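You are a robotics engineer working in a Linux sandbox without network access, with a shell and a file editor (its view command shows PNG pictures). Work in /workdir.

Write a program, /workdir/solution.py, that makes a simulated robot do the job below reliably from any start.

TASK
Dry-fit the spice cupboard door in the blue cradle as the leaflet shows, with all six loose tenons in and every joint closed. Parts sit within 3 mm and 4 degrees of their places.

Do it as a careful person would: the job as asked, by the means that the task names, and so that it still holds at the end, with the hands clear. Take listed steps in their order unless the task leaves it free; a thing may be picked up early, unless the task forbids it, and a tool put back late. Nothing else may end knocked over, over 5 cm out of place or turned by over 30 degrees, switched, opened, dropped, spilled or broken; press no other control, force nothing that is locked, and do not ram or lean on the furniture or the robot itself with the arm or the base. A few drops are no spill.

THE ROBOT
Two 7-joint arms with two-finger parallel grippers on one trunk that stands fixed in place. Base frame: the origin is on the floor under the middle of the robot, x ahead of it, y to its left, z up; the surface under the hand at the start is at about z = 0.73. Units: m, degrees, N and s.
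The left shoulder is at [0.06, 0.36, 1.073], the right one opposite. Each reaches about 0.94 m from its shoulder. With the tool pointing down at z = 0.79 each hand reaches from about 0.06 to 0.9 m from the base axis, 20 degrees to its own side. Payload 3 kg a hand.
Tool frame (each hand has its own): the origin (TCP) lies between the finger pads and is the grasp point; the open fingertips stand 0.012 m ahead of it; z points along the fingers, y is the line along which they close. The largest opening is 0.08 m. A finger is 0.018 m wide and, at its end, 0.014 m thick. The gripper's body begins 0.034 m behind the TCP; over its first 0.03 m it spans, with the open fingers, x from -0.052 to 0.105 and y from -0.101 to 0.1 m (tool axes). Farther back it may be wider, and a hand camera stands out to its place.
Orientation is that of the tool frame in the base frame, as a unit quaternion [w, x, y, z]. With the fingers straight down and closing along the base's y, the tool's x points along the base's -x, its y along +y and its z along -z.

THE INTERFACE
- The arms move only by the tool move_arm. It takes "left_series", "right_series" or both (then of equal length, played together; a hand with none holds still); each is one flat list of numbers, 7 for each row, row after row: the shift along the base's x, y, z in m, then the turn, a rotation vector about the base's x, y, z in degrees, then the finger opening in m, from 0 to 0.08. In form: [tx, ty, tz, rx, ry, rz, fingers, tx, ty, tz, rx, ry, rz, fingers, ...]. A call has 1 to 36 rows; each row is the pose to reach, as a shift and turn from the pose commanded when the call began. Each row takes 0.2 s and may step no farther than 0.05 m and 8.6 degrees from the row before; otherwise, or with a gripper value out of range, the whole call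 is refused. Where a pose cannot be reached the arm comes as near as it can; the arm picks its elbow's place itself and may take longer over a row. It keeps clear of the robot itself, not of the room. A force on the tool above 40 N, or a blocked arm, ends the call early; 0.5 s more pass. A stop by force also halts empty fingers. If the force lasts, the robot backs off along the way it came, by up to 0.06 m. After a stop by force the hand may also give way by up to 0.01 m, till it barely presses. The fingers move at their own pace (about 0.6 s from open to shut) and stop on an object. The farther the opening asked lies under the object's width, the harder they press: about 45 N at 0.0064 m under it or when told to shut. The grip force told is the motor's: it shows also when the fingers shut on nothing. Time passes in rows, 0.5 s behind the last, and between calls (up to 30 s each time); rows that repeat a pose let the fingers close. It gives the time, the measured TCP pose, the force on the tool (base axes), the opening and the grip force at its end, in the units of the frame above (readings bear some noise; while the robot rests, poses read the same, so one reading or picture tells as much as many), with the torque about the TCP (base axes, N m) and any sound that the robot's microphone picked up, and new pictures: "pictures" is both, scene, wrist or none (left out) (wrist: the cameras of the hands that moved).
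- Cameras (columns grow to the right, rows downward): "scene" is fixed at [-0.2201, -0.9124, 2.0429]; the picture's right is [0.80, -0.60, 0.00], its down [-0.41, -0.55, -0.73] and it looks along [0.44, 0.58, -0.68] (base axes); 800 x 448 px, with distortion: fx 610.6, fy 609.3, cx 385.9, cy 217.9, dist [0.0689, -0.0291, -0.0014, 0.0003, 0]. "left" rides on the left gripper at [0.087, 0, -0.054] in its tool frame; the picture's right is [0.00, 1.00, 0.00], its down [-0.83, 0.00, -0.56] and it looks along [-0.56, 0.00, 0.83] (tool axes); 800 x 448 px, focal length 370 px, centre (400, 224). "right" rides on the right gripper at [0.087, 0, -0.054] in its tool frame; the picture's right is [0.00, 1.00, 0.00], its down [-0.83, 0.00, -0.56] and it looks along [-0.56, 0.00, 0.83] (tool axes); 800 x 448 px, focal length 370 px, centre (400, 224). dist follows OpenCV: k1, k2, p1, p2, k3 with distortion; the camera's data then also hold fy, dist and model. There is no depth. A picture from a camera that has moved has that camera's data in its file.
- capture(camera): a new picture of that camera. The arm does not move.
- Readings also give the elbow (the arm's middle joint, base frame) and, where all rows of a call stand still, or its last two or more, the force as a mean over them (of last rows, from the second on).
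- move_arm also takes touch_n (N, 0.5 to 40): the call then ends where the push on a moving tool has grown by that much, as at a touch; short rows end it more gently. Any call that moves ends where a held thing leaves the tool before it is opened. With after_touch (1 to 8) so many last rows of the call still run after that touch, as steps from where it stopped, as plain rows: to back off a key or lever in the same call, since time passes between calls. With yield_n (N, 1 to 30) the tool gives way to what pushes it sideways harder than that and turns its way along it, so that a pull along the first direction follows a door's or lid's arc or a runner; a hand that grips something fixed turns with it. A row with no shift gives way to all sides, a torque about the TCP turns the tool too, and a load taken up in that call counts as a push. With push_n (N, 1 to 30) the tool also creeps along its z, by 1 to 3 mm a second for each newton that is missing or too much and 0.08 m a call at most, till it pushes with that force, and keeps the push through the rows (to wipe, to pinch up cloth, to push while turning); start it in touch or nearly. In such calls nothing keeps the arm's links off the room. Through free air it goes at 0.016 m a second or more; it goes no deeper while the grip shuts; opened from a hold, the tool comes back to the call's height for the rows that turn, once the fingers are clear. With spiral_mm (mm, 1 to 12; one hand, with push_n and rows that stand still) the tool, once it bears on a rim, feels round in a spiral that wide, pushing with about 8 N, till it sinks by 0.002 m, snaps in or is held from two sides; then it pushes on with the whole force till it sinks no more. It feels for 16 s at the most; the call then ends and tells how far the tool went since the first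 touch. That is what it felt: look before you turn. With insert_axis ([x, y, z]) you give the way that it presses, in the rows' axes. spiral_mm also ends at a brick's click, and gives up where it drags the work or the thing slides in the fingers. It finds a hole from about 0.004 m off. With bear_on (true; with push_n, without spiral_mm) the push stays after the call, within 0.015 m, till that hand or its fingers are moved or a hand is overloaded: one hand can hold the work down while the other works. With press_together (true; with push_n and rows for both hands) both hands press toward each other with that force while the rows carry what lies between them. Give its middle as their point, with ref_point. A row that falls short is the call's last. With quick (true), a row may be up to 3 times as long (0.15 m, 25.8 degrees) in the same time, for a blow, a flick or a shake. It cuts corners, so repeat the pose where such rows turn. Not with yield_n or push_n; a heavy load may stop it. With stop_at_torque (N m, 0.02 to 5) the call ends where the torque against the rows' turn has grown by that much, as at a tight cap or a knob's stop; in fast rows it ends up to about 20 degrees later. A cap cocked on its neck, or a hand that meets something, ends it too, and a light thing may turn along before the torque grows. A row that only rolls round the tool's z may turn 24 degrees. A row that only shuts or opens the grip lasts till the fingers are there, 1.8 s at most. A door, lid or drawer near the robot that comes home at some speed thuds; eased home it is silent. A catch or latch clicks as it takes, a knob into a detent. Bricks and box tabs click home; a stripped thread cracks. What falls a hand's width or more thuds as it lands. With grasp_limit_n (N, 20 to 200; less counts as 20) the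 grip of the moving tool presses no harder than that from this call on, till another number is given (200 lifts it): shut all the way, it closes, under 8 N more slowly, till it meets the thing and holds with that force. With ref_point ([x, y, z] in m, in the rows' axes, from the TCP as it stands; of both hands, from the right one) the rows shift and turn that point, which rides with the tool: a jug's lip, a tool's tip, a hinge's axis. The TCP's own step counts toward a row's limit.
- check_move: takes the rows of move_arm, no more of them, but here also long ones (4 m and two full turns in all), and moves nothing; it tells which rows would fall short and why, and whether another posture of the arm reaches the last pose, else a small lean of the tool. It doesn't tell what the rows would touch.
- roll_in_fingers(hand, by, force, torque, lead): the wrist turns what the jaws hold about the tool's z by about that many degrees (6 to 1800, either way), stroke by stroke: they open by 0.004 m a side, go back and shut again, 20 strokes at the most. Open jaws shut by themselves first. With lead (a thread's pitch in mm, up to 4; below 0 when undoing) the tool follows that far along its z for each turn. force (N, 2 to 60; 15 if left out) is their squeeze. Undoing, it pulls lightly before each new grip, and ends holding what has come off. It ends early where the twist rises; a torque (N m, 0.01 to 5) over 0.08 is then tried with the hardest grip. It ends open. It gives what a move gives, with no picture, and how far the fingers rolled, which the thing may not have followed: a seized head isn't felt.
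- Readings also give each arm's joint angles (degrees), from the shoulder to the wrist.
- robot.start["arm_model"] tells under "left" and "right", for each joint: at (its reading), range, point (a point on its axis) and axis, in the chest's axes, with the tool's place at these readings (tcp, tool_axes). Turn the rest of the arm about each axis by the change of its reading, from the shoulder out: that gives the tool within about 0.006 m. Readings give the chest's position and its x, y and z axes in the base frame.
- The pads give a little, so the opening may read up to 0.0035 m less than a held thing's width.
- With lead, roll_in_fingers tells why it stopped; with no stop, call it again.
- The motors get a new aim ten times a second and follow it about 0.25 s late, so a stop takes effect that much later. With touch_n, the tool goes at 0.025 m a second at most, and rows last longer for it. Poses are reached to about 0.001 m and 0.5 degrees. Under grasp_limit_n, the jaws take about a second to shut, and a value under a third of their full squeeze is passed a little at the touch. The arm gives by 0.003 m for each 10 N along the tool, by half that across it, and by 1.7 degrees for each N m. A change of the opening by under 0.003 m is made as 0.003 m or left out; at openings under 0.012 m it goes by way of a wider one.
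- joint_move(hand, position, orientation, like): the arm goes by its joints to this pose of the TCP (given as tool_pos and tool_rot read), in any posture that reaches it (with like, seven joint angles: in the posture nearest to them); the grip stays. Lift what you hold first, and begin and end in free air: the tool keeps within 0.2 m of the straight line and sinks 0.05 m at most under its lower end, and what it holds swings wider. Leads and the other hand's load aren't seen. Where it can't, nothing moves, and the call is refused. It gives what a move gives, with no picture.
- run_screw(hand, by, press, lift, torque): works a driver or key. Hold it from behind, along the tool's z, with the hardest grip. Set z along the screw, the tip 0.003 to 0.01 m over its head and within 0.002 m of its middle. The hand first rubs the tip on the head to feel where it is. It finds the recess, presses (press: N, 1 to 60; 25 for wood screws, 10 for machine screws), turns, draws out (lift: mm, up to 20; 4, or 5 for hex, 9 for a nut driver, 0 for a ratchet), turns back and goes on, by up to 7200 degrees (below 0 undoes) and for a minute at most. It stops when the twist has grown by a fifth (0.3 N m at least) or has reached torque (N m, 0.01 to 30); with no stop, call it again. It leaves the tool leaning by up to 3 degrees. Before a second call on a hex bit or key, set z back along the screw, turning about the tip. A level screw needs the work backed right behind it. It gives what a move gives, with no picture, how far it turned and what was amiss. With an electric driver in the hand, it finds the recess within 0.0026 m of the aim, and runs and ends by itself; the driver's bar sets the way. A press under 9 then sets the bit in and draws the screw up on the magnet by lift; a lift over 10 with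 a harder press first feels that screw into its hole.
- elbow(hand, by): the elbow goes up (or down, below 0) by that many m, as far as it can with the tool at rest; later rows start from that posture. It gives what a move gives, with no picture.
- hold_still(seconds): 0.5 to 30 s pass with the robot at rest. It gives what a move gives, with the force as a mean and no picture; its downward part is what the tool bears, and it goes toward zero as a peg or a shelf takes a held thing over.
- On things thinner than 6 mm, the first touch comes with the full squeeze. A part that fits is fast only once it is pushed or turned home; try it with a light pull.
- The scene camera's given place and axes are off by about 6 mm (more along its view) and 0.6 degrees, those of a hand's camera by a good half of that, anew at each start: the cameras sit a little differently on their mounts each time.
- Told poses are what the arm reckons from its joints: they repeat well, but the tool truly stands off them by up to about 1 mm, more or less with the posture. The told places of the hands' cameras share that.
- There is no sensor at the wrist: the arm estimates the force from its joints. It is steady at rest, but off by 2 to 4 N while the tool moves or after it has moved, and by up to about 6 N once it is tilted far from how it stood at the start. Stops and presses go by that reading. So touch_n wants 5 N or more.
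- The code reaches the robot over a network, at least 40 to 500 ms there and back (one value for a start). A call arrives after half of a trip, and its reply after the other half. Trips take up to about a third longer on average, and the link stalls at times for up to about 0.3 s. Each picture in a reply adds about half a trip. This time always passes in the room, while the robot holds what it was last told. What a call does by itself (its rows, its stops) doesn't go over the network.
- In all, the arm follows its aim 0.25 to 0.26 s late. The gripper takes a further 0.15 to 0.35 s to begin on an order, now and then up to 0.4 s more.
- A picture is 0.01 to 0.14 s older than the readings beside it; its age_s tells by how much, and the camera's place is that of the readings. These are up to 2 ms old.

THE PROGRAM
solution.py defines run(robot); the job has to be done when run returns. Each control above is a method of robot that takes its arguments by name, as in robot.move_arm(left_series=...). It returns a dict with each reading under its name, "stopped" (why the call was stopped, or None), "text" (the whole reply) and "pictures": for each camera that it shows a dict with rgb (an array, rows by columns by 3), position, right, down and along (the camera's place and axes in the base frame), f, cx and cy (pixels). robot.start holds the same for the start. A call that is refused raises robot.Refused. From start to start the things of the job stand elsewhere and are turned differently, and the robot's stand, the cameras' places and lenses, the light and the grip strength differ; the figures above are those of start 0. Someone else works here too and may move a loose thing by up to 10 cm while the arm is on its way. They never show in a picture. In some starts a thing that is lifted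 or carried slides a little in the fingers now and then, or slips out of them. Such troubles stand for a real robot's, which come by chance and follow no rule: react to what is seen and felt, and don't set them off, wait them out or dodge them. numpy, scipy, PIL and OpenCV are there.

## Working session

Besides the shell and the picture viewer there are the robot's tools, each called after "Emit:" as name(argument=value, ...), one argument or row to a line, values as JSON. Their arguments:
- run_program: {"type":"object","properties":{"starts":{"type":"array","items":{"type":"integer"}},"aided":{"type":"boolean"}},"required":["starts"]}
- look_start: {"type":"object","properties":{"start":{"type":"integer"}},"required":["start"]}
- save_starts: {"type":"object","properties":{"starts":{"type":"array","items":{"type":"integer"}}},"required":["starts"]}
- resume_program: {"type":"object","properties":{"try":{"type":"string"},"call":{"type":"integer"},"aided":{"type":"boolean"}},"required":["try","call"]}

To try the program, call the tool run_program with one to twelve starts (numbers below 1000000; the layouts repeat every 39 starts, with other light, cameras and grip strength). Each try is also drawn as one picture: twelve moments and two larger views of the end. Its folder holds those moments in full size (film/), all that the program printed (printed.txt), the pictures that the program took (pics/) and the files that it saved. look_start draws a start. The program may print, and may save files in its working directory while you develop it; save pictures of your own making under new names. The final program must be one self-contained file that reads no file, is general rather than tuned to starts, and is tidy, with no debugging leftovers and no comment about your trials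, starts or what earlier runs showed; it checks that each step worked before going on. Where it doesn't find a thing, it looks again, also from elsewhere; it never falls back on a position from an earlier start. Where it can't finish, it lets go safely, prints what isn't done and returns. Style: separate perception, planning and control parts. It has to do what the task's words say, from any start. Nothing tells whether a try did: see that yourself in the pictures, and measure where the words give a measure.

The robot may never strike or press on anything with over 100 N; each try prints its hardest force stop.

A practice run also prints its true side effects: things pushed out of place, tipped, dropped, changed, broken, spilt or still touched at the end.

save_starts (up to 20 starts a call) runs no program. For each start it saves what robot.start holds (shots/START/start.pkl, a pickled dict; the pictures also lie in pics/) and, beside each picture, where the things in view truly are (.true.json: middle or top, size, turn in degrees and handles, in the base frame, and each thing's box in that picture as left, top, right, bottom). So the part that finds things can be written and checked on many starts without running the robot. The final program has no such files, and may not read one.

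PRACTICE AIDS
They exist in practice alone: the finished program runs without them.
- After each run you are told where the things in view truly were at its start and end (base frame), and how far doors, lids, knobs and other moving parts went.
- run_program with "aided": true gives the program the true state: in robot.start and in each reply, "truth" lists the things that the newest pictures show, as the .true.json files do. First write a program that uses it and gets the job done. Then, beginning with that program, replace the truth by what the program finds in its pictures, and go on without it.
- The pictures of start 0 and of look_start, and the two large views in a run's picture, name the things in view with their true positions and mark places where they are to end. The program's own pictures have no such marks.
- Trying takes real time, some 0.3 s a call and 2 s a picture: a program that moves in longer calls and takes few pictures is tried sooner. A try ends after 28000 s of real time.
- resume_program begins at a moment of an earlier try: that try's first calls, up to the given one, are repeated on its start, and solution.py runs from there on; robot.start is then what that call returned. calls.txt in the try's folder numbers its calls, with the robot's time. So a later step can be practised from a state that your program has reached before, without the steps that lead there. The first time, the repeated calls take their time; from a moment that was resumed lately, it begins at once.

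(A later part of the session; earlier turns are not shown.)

Emit:
run_program(
  starts=[325,326,327,328,329,330,331,332,333,334,335,336],
)

```text
start 325: the program ran to its end; ended at 760 s after 417 calls; force stops 0; side effects: none; picture: runs/038_start325/film.png
truly, at the start (base frame, m): grooved stile middle [0.27, -0.116, 0.752], turned 89.0 degrees; grooved stile middle [0.415, 0.06, 0.765], turned -90.0 degrees; end rail middle [0.312, 0.369, 0.801], turned -95.0 degrees; twin groove rail middle [0.445, 0.424, 0.801], turned -161.0 degrees; end rail middle [0.344, 0.005, 0.801], turned 74.0 degrees; painted door panel middle [0.522, -0.23, 0.812], turned -90.0 degrees; painted door panel middle [0.582, -0.23, 0.812], turned -90.0 degrees; loose tenon middle [0.355, -0.185, 0.763], turned -90.0 degrees; loose tenon middle [0.355, -0.232, 0.763], turned -90.0 degrees; loose tenon middle [0.355, -0.279, 0.763], turned -90.0 degrees; loose tenon middle [0.41, -0.185, 0.763], turned -90.0 degrees; loose tenon middle [0.41, -0.232, 0.763], turned -90.0 degrees; loose tenon middle [0.41, -0.279, 0.763], turned -90.0 degrees; door cradle middle [0.535, 0.06, 0.757], turned -90.0 degrees; cross screwdriver middle [0.73, -0.251, 0.831], turned -90.0 degrees; door leaflet middle [0.787, 0.159, 0.863], turned -90.0 degrees
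truly, at the end (base frame, m): grooved stile middle [0.535, 0.061, 0.773], turned 90.0 degrees; grooved stile middle [0.535, 0.06, 0.943], turned -90.0 degrees; end rail middle [0.536, 0.202, 0.858], turned -90.0 degrees; twin groove rail middle [0.535, 0.06, 0.858], turned 91.0 degrees; end rail middle [0.535, -0.081, 0.858], turned 90.0 degrees; painted door panel middle [0.535, 0.13, 0.857], turned -90.0 degrees; painted door panel middle [0.535, -0.01, 0.857], turned -90.0 degrees
truly, parts that move: way bar (green end pushed in: it drives in; red: o slides from -5 (shut) to 5 (open) mm: 5 at the start, 5 to 5 on the way, 5 at the end; electric cross screwdriver shaft turns from 0 (shut) to 360 (open) degrees: 0 at the start, 0 to 0 on the way, 0 at the end
The door is dry-fitted in the cradle.

start 326: the program ran to its end; ended at 811 s after 439 calls; force stops 0; side effects: none; picture: runs/038_start326/film.png
truly, at the start (base frame, m): grooved stile middle [0.495, 0.06, 0.765], turned -90.0 degrees; grooved stile middle [0.565, 0.06, 0.765], turned -90.0 degrees; end rail middle [0.684, 0.417, 0.801], turned -52.0 degrees; twin groove rail middle [0.487, 0.338, 0.801], turned -29.0 degrees; end rail middle [0.444, 0.206, 0.801], turned -127.0 degrees; painted door panel middle [0.672, -0.23, 0.812], turned -90.0 degrees; painted door panel middle [0.732, -0.23, 0.812], turned -90.0 degrees; loose tenon middle [0.505, -0.185, 0.763], turned -90.0 degrees; loose tenon middle [0.505, -0.232, 0.763], turned -90.0 degrees; loose tenon middle [0.505, -0.279, 0.763], turned -90.0 degrees; loose tenon middle [0.56, -0.185, 0.763], turned -90.0 degrees; loose tenon middle [0.56, -0.232, 0.763], turned -90.0 degrees; loose tenon middle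 [0.56, -0.279, 0.763], turned -90.0 degrees; door cradle middle [0.685, 0.06, 0.757], turned -90.0 degrees; door kit board middle [0.625, 0.06, 0.75], turned -90.0 degrees; door leaflet middle [0.948, 0.271, 0.863], turned -92.0 degrees
truly, at the end (base frame, m): grooved stile middle [0.685, 0.06, 0.773], turned -90.0 degrees; grooved stile middle [0.685, 0.06, 0.943], turned -90.0 degrees; end rail middle [0.686, 0.201, 0.858], turned -90.0 degrees; twin groove rail middle [0.685, 0.061, 0.858], turned -90.0 degrees; end rail middle [0.685, -0.081, 0.858], turned 90.0 degrees; painted door panel middle [0.685, 0.131, 0.857], turned -90.0 degrees; painted door panel middle [0.685, -0.01, 0.857], turned -90.0 degrees
truly, parts that move: way bar (green end pushed in: it drives in; red: o slides from -5 (shut) to 5 (open) mm: 5 at the start, 5 to 5 on the way, 5 at the end; electric cross screwdriver shaft turns from 0 (shut) to 360 (open) degrees: 0 at the start, 0 to 0 on the way, 0 at the end
The door is dry-fitted in the cradle.

start 327: the program ran to its end; ended at 795 s after 456 calls; force stops 0; side effects: none; picture: runs/038_start327/film.png
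truly, at the start (base frame, m): grooved stile middle [0.545, -0.004, 0.765], turned 90.0 degrees; grooved stile middle [0.615, 0.01, 0.765], turned -90.0 degrees; end rail middle [0.787, 0.342, 0.801], turned 101.0 degrees; twin groove rail middle [0.526, 0.201, 0.801], turned 160.0 degrees; end rail middle [0.506, 0.267, 0.801], turned -59.0 degrees; painted door panel middle [0.725, -0.28, 0.812], turned -90.0 degrees; painted door panel middle [0.785, -0.28, 0.812], turned -90.0 degrees; loose tenon middle [0.555, -0.235, 0.763], turned -90.0 degrees; loose tenon middle [0.555, -0.282, 0.763], turned -90.0 degrees; loose tenon middle [0.555, -0.329, 0.763], turned -90.0 degrees; loose tenon middle [0.61, -0.235, 0.763], turned -90.0 degrees; loose tenon middle [0.61, -0.282, 0.763], turned -90.0 degrees; loose tenon middle [0.61, -0.329, 0.763], turned -90.0 degrees; door kit board middle [0.675, 0.01, 0.75], turned -90.0 degrees; door cradle middle [0.735, 0.01, 0.757], turned -90.0 degrees
truly, at the end (base frame, m): grooved stile middle [0.735, 0.01, 0.773], turned 90.0 degrees; grooved stile middle [0.735, 0.01, 0.943], turned -90.0 degrees; end rail middle [0.735, 0.15, 0.858], turned -90.0 degrees; twin groove rail middle [0.735, 0.01, 0.858], turned 90.0 degrees; end rail middle [0.735, -0.131, 0.858], turned 90.0 degrees; painted door panel middle [0.735, 0.08, 0.857], turned -90.0 degrees; painted door panel middle [0.735, -0.061, 0.857], turned -90.0 degrees
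truly, parts that move: way bar (green end pushed in: it drives in; red: o slides from -5 (shut) to 5 (open) mm: 5 at the start, 5 to 5 on the way, 5 at the end; electric cross screwdriver shaft turns from 0 (shut) to 360 (open) degrees: 0 at the start, 0 to 0 on the way, 0 at the end
The door is dry-fitted in the cradle.

start 328: the program ran to its end; ended at 943 s after 454 calls; force stops 0; side effects: none; picture: runs/038_start328/film.png
truly, at the start (base frame, m): grooved stile middle [0.545, 0.06, 0.765], turned -90.0 degrees; grooved stile middle [0.615, 0.06, 0.765], turned -90.0 degrees; end rail middle [0.496, 0.128, 0.801], turned 124.0 degrees; twin groove rail middle [0.769, 0.315, 0.801], turned 131.0 degrees; end rail middle [0.495, 0.31, 0.801], turned 103.0 degrees; painted door panel middle [0.722, -0.23, 0.812], turned -90.0 degrees; painted door panel middle [0.782, -0.23, 0.812], turned -90.0 degrees; loose tenon middle [0.555, -0.185, 0.763], turned -90.0 degrees; loose tenon middle [0.555, -0.232, 0.763], turned -90.0 degrees; loose tenon middle [0.555, -0.279, 0.763], turned -90.0 degrees; loose tenon middle [0.61, -0.185, 0.763], turned -90.0 degrees; loose tenon middle [0.61, -0.232, 0.763], turned -90.0 degrees; loose tenon middle [0.61, -0.279, 0.763], turned -90.0 degrees; door kit board middle [0.675, 0.06, 0.75], turned -90.0 degrees; door cradle middle [0.735, 0.06, 0.757], turned -90.0 degrees
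truly, at the end (base frame, m): grooved stile middle [0.736, 0.06, 0.773], turned -90.0 degrees; grooved stile middle [0.735, 0.06, 0.943], turned -90.0 degrees; end rail middle [0.736, -0.081, 0.858], turned 90.0 degrees; twin groove rail middle [0.735, 0.06, 0.858], turned 90.0 degrees; end rail middle [0.736, 0.201, 0.858], turned -90.0 degrees; painted door panel middle [0.735, 0.13, 0.857], turned -90.0 degrees; painted door panel middle [0.735, -0.011, 0.857], turned -90.0 degrees
truly, parts that move: way bar (green end pushed in: it drives in; red: o slides from -5 (shut) to 5 (open) mm: 5 at the start, 5 to 5 on the way, 5 at the end; electric cross screwdriver shaft turns from 0 (shut) to 360 (open) degrees: 0 at the start, 0 to 0 on the way, 0 at the end
The door is dry-fitted in the cradle.

start 329: the program ran to its end; ended at 821 s after 432 calls; force stops 0; side effects: none; picture: runs/038_start329/film.png
truly, at the start (base frame, m): grooved stile middle [0.545, 0.16, 0.765], turned -90.0 degrees; grooved stile middle [0.615, 0.16, 0.765], turned -90.0 degrees; end rail middle [0.731, 0.504, 0.801], turned -61.0 degrees; twin groove rail middle [0.649, 0.522, 0.801], turned -9.0 degrees; end rail middle [0.53, 0.427, 0.801], turned 70.0 degrees; painted door panel middle [0.722, -0.13, 0.812], turned -90.0 degrees; painted door panel middle [0.782, -0.13, 0.812], turned -90.0 degrees; loose tenon middle [0.555, -0.085, 0.763], turned -90.0 degrees; loose tenon middle [0.555, -0.132, 0.763], turned -90.0 degrees; loose tenon middle [0.555, -0.179, 0.763], turned -90.0 degrees; loose tenon middle [0.61, -0.085, 0.763], turned -90.0 degrees; loose tenon middle [0.61, -0.132, 0.763], turned -90.0 degrees; loose tenon middle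 [0.61, -0.179, 0.763], turned -90.0 degrees; door kit board middle [0.675, 0.16, 0.75], turned -90.0 degrees; door cradle middle [0.735, 0.16, 0.757], turned -90.0 degrees
truly, at the end (base frame, m): grooved stile middle [0.734, 0.159, 0.773], turned -90.0 degrees; grooved stile middle [0.734, 0.159, 0.943], turned -90.0 degrees; end rail middle [0.734, 0.3, 0.858], turned -91.0 degrees; twin groove rail middle [0.734, 0.159, 0.858], turned -90.0 degrees; end rail middle [0.734, 0.018, 0.858], turned 90.0 degrees; painted door panel middle [0.734, 0.229, 0.857], turned -90.0 degrees; painted door panel middle [0.734, 0.09, 0.857], turned -90.0 degrees
truly, parts that move: way bar (green end pushed in: it drives in; red: o slides from -5 (shut) to 5 (open) mm: 5 at the start, 5 to 5 on the way, 5 at the end; electric cross screwdriver shaft turns from 0 (shut) to 360 (open) degrees: 0 at the start, 0 to 0 on the way, 0 at the end
The door is dry-fitted in the cradle.

start 330: the program ran to its end; ended at 1011 s after 469 calls; force stops 0; side effects: none; picture: runs/038_start330/film.png
truly, at the start (base frame, m): grooved stile middle [0.545, 0.01, 0.765], turned -90.0 degrees; grooved stile middle [0.615, 0.01, 0.765], turned -90.0 degrees; end rail middle [0.825, 0.177, 0.801], turned 179.0 degrees; twin groove rail middle [0.852, 0.118, 0.801], turned -169.0 degrees; end rail middle [0.691, 0.359, 0.801], turned 17.0 degrees; painted door panel middle [0.722, -0.28, 0.812], turned -90.0 degrees; painted door panel middle [0.782, -0.28, 0.812], turned -90.0 degrees; loose tenon middle [0.555, -0.235, 0.763], turned -90.0 degrees; loose tenon middle [0.555, -0.282, 0.763], turned -90.0 degrees; loose tenon middle [0.555, -0.329,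 0.763], turned -90.0 degrees; loose tenon middle [0.61, -0.235, 0.763], turned -90.0 degrees; loose tenon middle [0.61, -0.282, 0.763], turned -90.0 degrees; loose tenon middle [0.61, -0.329, 0.763], turned -90.0 degrees; door kit board middle [0.675, 0.01, 0.75], turned -90.0 degrees; door cradle middle [0.735, 0.01, 0.757], turned -90.0 degrees; cross screwdriver middle [0.93, -0.301, 0.831], turned -90.0 degrees
truly, at the end (base frame, m): grooved stile middle [0.735, 0.009, 0.773], turned -90.0 degrees; grooved stile middle [0.615, 0.01, 0.765], turned -90.0 degrees; end rail middle [0.735, -0.132, 0.858], turned 90.0 degrees; twin groove rail middle [0.735, 0.01, 0.858], turned 90.0 degrees; end rail middle [0.736, 0.15, 0.858], turned -91.0 degrees; painted door panel middle [0.735, 0.08, 0.857], turned -90.0 degrees; painted door panel middle [0.735, -0.062, 0.857], turned -90.0 degrees; loose tenon middle [0.703, 0.04, 0.755], turned -90.0 degrees; loose tenon middle [0.736, 0.149, 0.92], turned -91.0 degrees; loose tenon middle [0.735, 0.01, 0.92], turned -90.0 degrees
truly, parts that move: way bar (green end pushed in: it drives in; red: o slides from -5 (shut) to 5 (open) mm: 5 at the start, 5 to 5 on the way, 5 at the end; electric cross screwdriver shaft turns from 0 (shut) to 360 (open) degrees: 0 at the start, 0 to 0 on the way, 0 at the end
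Trying anew: the left arm was stopped: stopped in row 19 (left hand): the held thing left the tool; the commanded pose is now the measured one.
Trying anew: no way is seen to get the upper right tenon into place.
Trying anew: no way is seen to get the upper right tenon into place.
Not done: no way is seen to get the upper right tenon into place; the upper right tenon isn't fitted; the top stile isn't fitted.

start 331: the program ran to its end; ended at 805 s after 441 calls; force stops 0; side effects: none; picture: runs/038_start331/film.png
truly, at the start (base frame, m): grooved stile middle [0.445, 0.01, 0.765], turned -90.0 degrees; grooved stile middle [0.515, 0.01, 0.765], turned -90.0 degrees; end rail middle [0.437, 0.222, 0.801], turned -118.0 degrees; twin groove rail middle [0.556, 0.371, 0.801], turned 130.0 degrees; end rail middle [0.51, 0.204, 0.801], turned -177.0 degrees; painted door panel middle [0.622, -0.28, 0.812], turned -90.0 degrees; painted door panel middle [0.682, -0.28, 0.812], turned -90.0 degrees; loose tenon middle [0.455, -0.235, 0.763], turned -90.0 degrees; loose tenon middle [0.455, -0.282, 0.763], turned -90.0 degrees; loose tenon middle [0.455, -0.329, 0.763], turned -90.0 degrees; loose tenon middle [0.51, -0.235, 0.763], turned -90.0 degrees; loose tenon middle [0.51, -0.282, 0.763], turned -90.0 degrees; loose tenon middle [0.51, -0.329, 0.763], turned -90.0 degrees; door kit board middle [0.575, 0.01, 0.75], turned -90.0 degrees; door cradle middle [0.635, 0.01, 0.757], turned -90.0 degrees; electric cross screwdriver middle [0.829, -0.217, 0.889], turned -90.0 degrees
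truly, at the end (base frame, m): grooved stile middle [0.635, 0.009, 0.773], turned -90.0 degrees; grooved stile middle [0.635, 0.009, 0.943], turned -90.0 degrees; end rail middle [0.635, 0.15, 0.858], turned -90.0 degrees; twin groove rail middle [0.635, 0.009, 0.858], turned 90.0 degrees; end rail middle [0.635, -0.132, 0.858], turned 90.0 degrees; painted door panel middle [0.635, 0.079, 0.857], turned -90.0 degrees; painted door panel middle [0.636, -0.061, 0.857], turned -90.0 degrees
truly, parts that move: way bar (green end pushed in: it drives in; red: o slides from -5 (shut) to 5 (open) mm: 5 at the start, 5 to 5 on the way, 5 at the end; electric cross screwdriver shaft turns from 0 (shut) to 360 (open) degrees: 0 at the start, 0 to 0 on the way, 0 at the end
The door is dry-fitted in the cradle.

start 332: the program ran to its end; ended at 780 s after 423 calls; force stops 0; side effects: none; picture: runs/038_start332/film.png
truly, at the start (base frame, m): grooved stile middle [0.345, 0.16, 0.765], turned -90.0 degrees; grooved stile middle [0.415, 0.16, 0.765], turned -90.0 degrees; end rail middle [0.3, 0.259, 0.801], turned -95.0 degrees; twin groove rail middle [0.64, 0.188, 0.801], turned 31.0 degrees; end rail middle [0.302, 0.454, 0.801], turned 159.0 degrees; painted door panel middle [0.522, -0.13, 0.812], turned -90.0 degrees; painted door panel middle [0.582, -0.13, 0.812], turned -90.0 degrees; loose tenon middle [0.355, -0.085, 0.763], turned -90.0 degrees; loose tenon middle [0.355, -0.132, 0.763], turned -90.0 degrees; loose tenon middle [0.355, -0.179, 0.763], turned -90.0 degrees; loose tenon middle [0.41, -0.085, 0.763], turned -90.0 degrees; loose tenon middle [0.41, -0.132, 0.763], turned -90.0 degrees; loose tenon middle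 [0.41, -0.179, 0.763], turned -90.0 degrees; cross screwdriver middle [0.73, -0.151, 0.831], turned -90.0 degrees; door leaflet middle [0.796, 0.228, 0.863], turned -88.0 degrees; electric cross screwdriver middle [0.729, -0.067, 0.889], turned -90.0 degrees
truly, at the end (base frame, m): grooved stile middle [0.535, 0.159, 0.773], turned -90.0 degrees; grooved stile middle [0.535, 0.158, 0.943], turned -90.0 degrees; end rail middle [0.536, 0.3, 0.858], turned -90.0 degrees; twin groove rail middle [0.535, 0.158, 0.858], turned -89.0 degrees; end rail middle [0.535, 0.018, 0.858], turned 90.0 degrees; painted door panel middle [0.535, 0.229, 0.857], turned -90.0 degrees; painted door panel middle [0.535, 0.088, 0.857], turned -90.0 degrees
truly, parts that move: way bar (green end pushed in: it drives in; red: o slides from -5 (shut) to 5 (open) mm: 5 at the start, 5 to 5 on the way, 5 at the end
Not done: the left panel isn't seen in its place.

start 333: the program ran to its end; ended at 1500 s after 571 calls; force stops 0; side effects: door rail on the floor; picture: runs/038_start333/film.png
truly, at the start (base frame, m): grooved stile middle [0.395, 0.11, 0.765], turned -90.0 degrees; grooved stile middle [0.465, 0.11, 0.765], turned -90.0 degrees; end rail middle [0.551, 0.458, 0.801], turned 81.0 degrees; twin groove rail middle [0.691, 0.187, 0.801], turned -31.0 degrees; end rail middle [0.337, 0.316, 0.801], turned -81.0 degrees; painted door panel middle [0.572, -0.18, 0.812], turned -90.0 degrees; painted door panel middle [0.632, -0.18, 0.812], turned -90.0 degrees; loose tenon middle [0.405, -0.135, 0.763], turned -90.0 degrees; loose tenon middle [0.405, -0.182, 0.763], turned -90.0 degrees; loose tenon middle [0.405, -0.229, 0.763],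 turned -90.0 degrees; loose tenon middle [0.46, -0.135, 0.763], turned -90.0 degrees; loose tenon middle [0.46, -0.182, 0.763], turned -90.0 degrees; loose tenon middle [0.46, -0.229, 0.763], turned -90.0 degrees; cross screwdriver middle [0.78, -0.201, 0.831], turned -90.0 degrees; door cradle middle [0.585, 0.11, 0.757], turned -90.0 degrees; electric cross screwdriver middle [0.779, -0.117, 0.889], turned -90.0 degrees
truly, at the end (base frame, m): grooved stile middle [0.585, 0.111, 0.773], turned -90.0 degrees; grooved stile middle [0.465, 0.11, 0.765], turned -90.0 degrees; end rail middle [0.585, -0.03, 0.858], turned 90.0 degrees; twin groove rail middle [0.586, 0.11, 0.858], turned -90.0 degrees; end rail middle [0.067, 0.328, 0.01], turned 56.0 degrees; painted door panel middle [0.572, -0.18, 0.812], turned -90.0 degrees; painted door panel middle [0.632, -0.18, 0.812], turned -90.0 degrees; loose tenon middle [0.586, 0.251, 0.795], turned -90.0 degrees; loose tenon middle [0.405, -0.229, 0.763], turned -90.0 degrees; loose tenon middle [0.46, -0.182, 0.763], turned -90.0 degrees; loose tenon middle [0.46, -0.229, 0.763], turned -90.0 degrees
truly, parts that move: way bar (green end pushed in: it drives in; red: o slides from -5 (shut) to 5 (open) mm: 5 at the start, 5 to 5 on the way, 5 at the end; electric cross screwdriver shaft turns from 0 (shut) to 360 (open) degrees: 0 at the start, 0 to 0 on the way, 0 at the end
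Trying anew: the left arm was stopped: stopped in row 5 (left hand): the held thing left the tool; the commanded pose is now the measured one.
Trying anew: no way is seen to get the left rail into place.
Trying anew: no way is seen to get the left rail into place.
Not done: no way is seen to get the left rail into place; the left rail isn't fitted; the left panel isn't fitted; the right panel isn't fitted; the upper left tenon isn't fitted; the upper middle tenon isn't fitted; the upper right tenon isn't fitted; the top stile isn't fitted.

start 334: the program ran to its end; ended at 729 s after 428 calls; force stops 0; side effects: none; picture: runs/038_start334/film.png
truly, at the start (base frame, m): grooved stile middle [0.495, 0.16, 0.765], turned -90.0 degrees; grooved stile middle [0.565, 0.16, 0.765], turned -90.0 degrees; end rail middle [0.658, 0.516, 0.801], turned -159.0 degrees; twin groove rail middle [0.453, 0.388, 0.801], turned -104.0 degrees; end rail middle [0.773, 0.26, 0.801], turned 132.0 degrees; painted door panel middle [0.672, -0.13, 0.812], turned -90.0 degrees; painted door panel middle [0.732, -0.13, 0.812], turned -90.0 degrees; loose tenon middle [0.505, -0.085, 0.763], turned -90.0 degrees; loose tenon middle [0.505, -0.132, 0.763], turned -90.0 degrees; loose tenon middle [0.505, -0.179, 0.763], turned -90.0 degrees; loose tenon middle [0.56, -0.085, 0.763], turned -90.0 degrees; loose tenon middle [0.56, -0.132, 0.763], turned -90.0 degrees; loose tenon middle [0.56, -0.179, 0.763], turned -90.0 degrees; door cradle middle [0.685, 0.16, 0.757], turned -90.0 degrees; door kit board middle [0.625, 0.16, 0.75], turned -90.0 degrees; cross screwdriver middle [0.88, -0.151, 0.831], turned -90.0 degrees
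truly, at the end (base frame, m): grooved stile middle [0.685, 0.159, 0.773], turned -90.0 degrees; grooved stile middle [0.685, 0.158, 0.943], turned -90.0 degrees; end rail middle [0.685, 0.3, 0.858], turned -91.0 degrees; twin groove rail middle [0.685, 0.159, 0.858], turned -90.0 degrees; end rail middle [0.685, 0.018, 0.858], turned 90.0 degrees; painted door panel middle [0.685, 0.229, 0.857], turned -90.0 degrees; painted door panel middle [0.685, 0.089, 0.857], turned -90.0 degrees
truly, parts that move: way bar (green end pushed in: it drives in; red: o slides from -5 (shut) to 5 (open) mm: 5 at the start, 5 to 5 on the way, 5 at the end; electric cross screwdriver shaft turns from 0 (shut) to 360 (open) degrees: 0 at the start, 0 to 0 on the way, 0 at the end
The door is dry-fitted in the cradle.

start 335: the program ran to its end; ended at 835 s after 488 calls; force stops 0; side effects: none; picture: runs/038_start335/film.png
truly, at the start (base frame, m): grooved stile middle [0.505, 0.182, 0.761], turned 89.0 degrees; grooved stile middle [0.615, 0.11, 0.765], turned -90.0 degrees; end rail middle [0.51, 0.381, 0.801], turned -14.0 degrees; twin groove rail middle [0.81, 0.378, 0.801], turned 116.0 degrees; end rail middle [0.701, 0.461, 0.801], turned -154.0 degrees; painted door panel middle [0.722, -0.18, 0.812], turned -90.0 degrees; painted door panel middle [0.782, -0.18, 0.812], turned -90.0 degrees; loose tenon middle [0.555, -0.135, 0.763], turned -90.0 degrees; loose tenon middle [0.555, -0.182, 0.763], turned -90.0 degrees; loose tenon middle [0.555, -0.229, 0.763], turned -90.0 degrees; loose tenon middle [0.61, -0.135, 0.763], turned -90.0 degrees; loose tenon middle [0.61, -0.182, 0.763], turned -90.0 degrees; loose tenon middle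 [0.61, -0.229, 0.763], turned -90.0 degrees; door kit board middle [0.675, 0.11, 0.75], turned -90.0 degrees; door cradle middle [0.735, 0.11, 0.757], turned -90.0 degrees
truly, at the end (base frame, m): grooved stile middle [0.736, 0.109, 0.773], turned 90.0 degrees; grooved stile middle [0.735, 0.109, 0.943], turned -90.0 degrees; end rail middle [0.735, -0.031, 0.858], turned 89.0 degrees; twin groove rail middle [0.736, 0.109, 0.858], turned 90.0 degrees; end rail middle [0.736, 0.25, 0.858], turned -90.0 degrees; painted door panel middle [0.736, 0.18, 0.857], turned -90.0 degrees; painted door panel middle [0.736, 0.039, 0.857], turned -90.0 degrees
truly, parts that move: way bar (green end pushed in: it drives in; red: o slides from -5 (shut) to 5 (open) mm: 5 at the start, 5 to 5 on the way, 5 at the end; electric cross screwdriver shaft turns from 0 (shut) to 360 (open) degrees: 0 at the start, 0 to 0 on the way, 0 at the end
The door is dry-fitted in the cradle.

start 336: the program ran to its end; ended at 831 s after 461 calls; force stops 0; side effects: none; picture: runs/038_start336/film.png
truly, at the start (base frame, m): grooved stile middle [0.445, -0.04, 0.765], turned -90.0 degrees; grooved stile middle [0.515, -0.04, 0.765], turned -90.0 degrees; end rail middle [0.693, 0.247, 0.801], turned 57.0 degrees; twin groove rail middle [0.746, 0.075, 0.801], turned -42.0 degrees; end rail middle [0.41, 0.208, 0.801], turned -129.0 degrees; painted door panel middle [0.622, -0.33, 0.812], turned -90.0 degrees; painted door panel middle [0.682, -0.33, 0.812], turned -90.0 degrees; loose tenon middle [0.455, -0.285, 0.763], turned -90.0 degrees; loose tenon middle [0.455, -0.332, 0.763], turned -90.0 degrees; loose tenon middle [0.455, -0.379,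 0.763], turned -90.0 degrees; loose tenon middle [0.51, -0.285, 0.763], turned -90.0 degrees; loose tenon middle [0.51, -0.332, 0.763], turned -90.0 degrees; loose tenon middle [0.51, -0.379, 0.763], turned -90.0 degrees; door kit board middle [0.575, -0.04, 0.75], turned -90.0 degrees; door cradle middle [0.635, -0.04, 0.757], turned -90.0 degrees; electric cross screwdriver middle [0.829, -0.267, 0.889], turned -90.0 degrees
truly, at the end (base frame, m): grooved stile middle [0.635, -0.041, 0.773], turned -90.0 degrees; grooved stile middle [0.635, -0.041, 0.943], turned -90.0 degrees; end rail middle [0.635, 0.1, 0.858], turned -90.0 degrees; twin groove rail middle [0.635, -0.041, 0.858], turned -90.0 degrees; end rail middle [0.635, -0.182, 0.858], turned 90.0 degrees; painted door panel middle [0.635, 0.03, 0.857], turned -90.0 degrees; painted door panel middle [0.635, -0.111, 0.857], turned -90.0 degrees
truly, parts that move: way bar (green end pushed in: it drives in; red: o slides from -5 (shut) to 5 (open) mm: 5 at the start, 5 to 5 on the way, 5 at the end; electric cross screwdriver shaft turns from 0 (shut) to 360 (open) degrees: 0 at the start, 0 to 0 on the way, 0 at the end
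The door is dry-fitted in the cradle.
```

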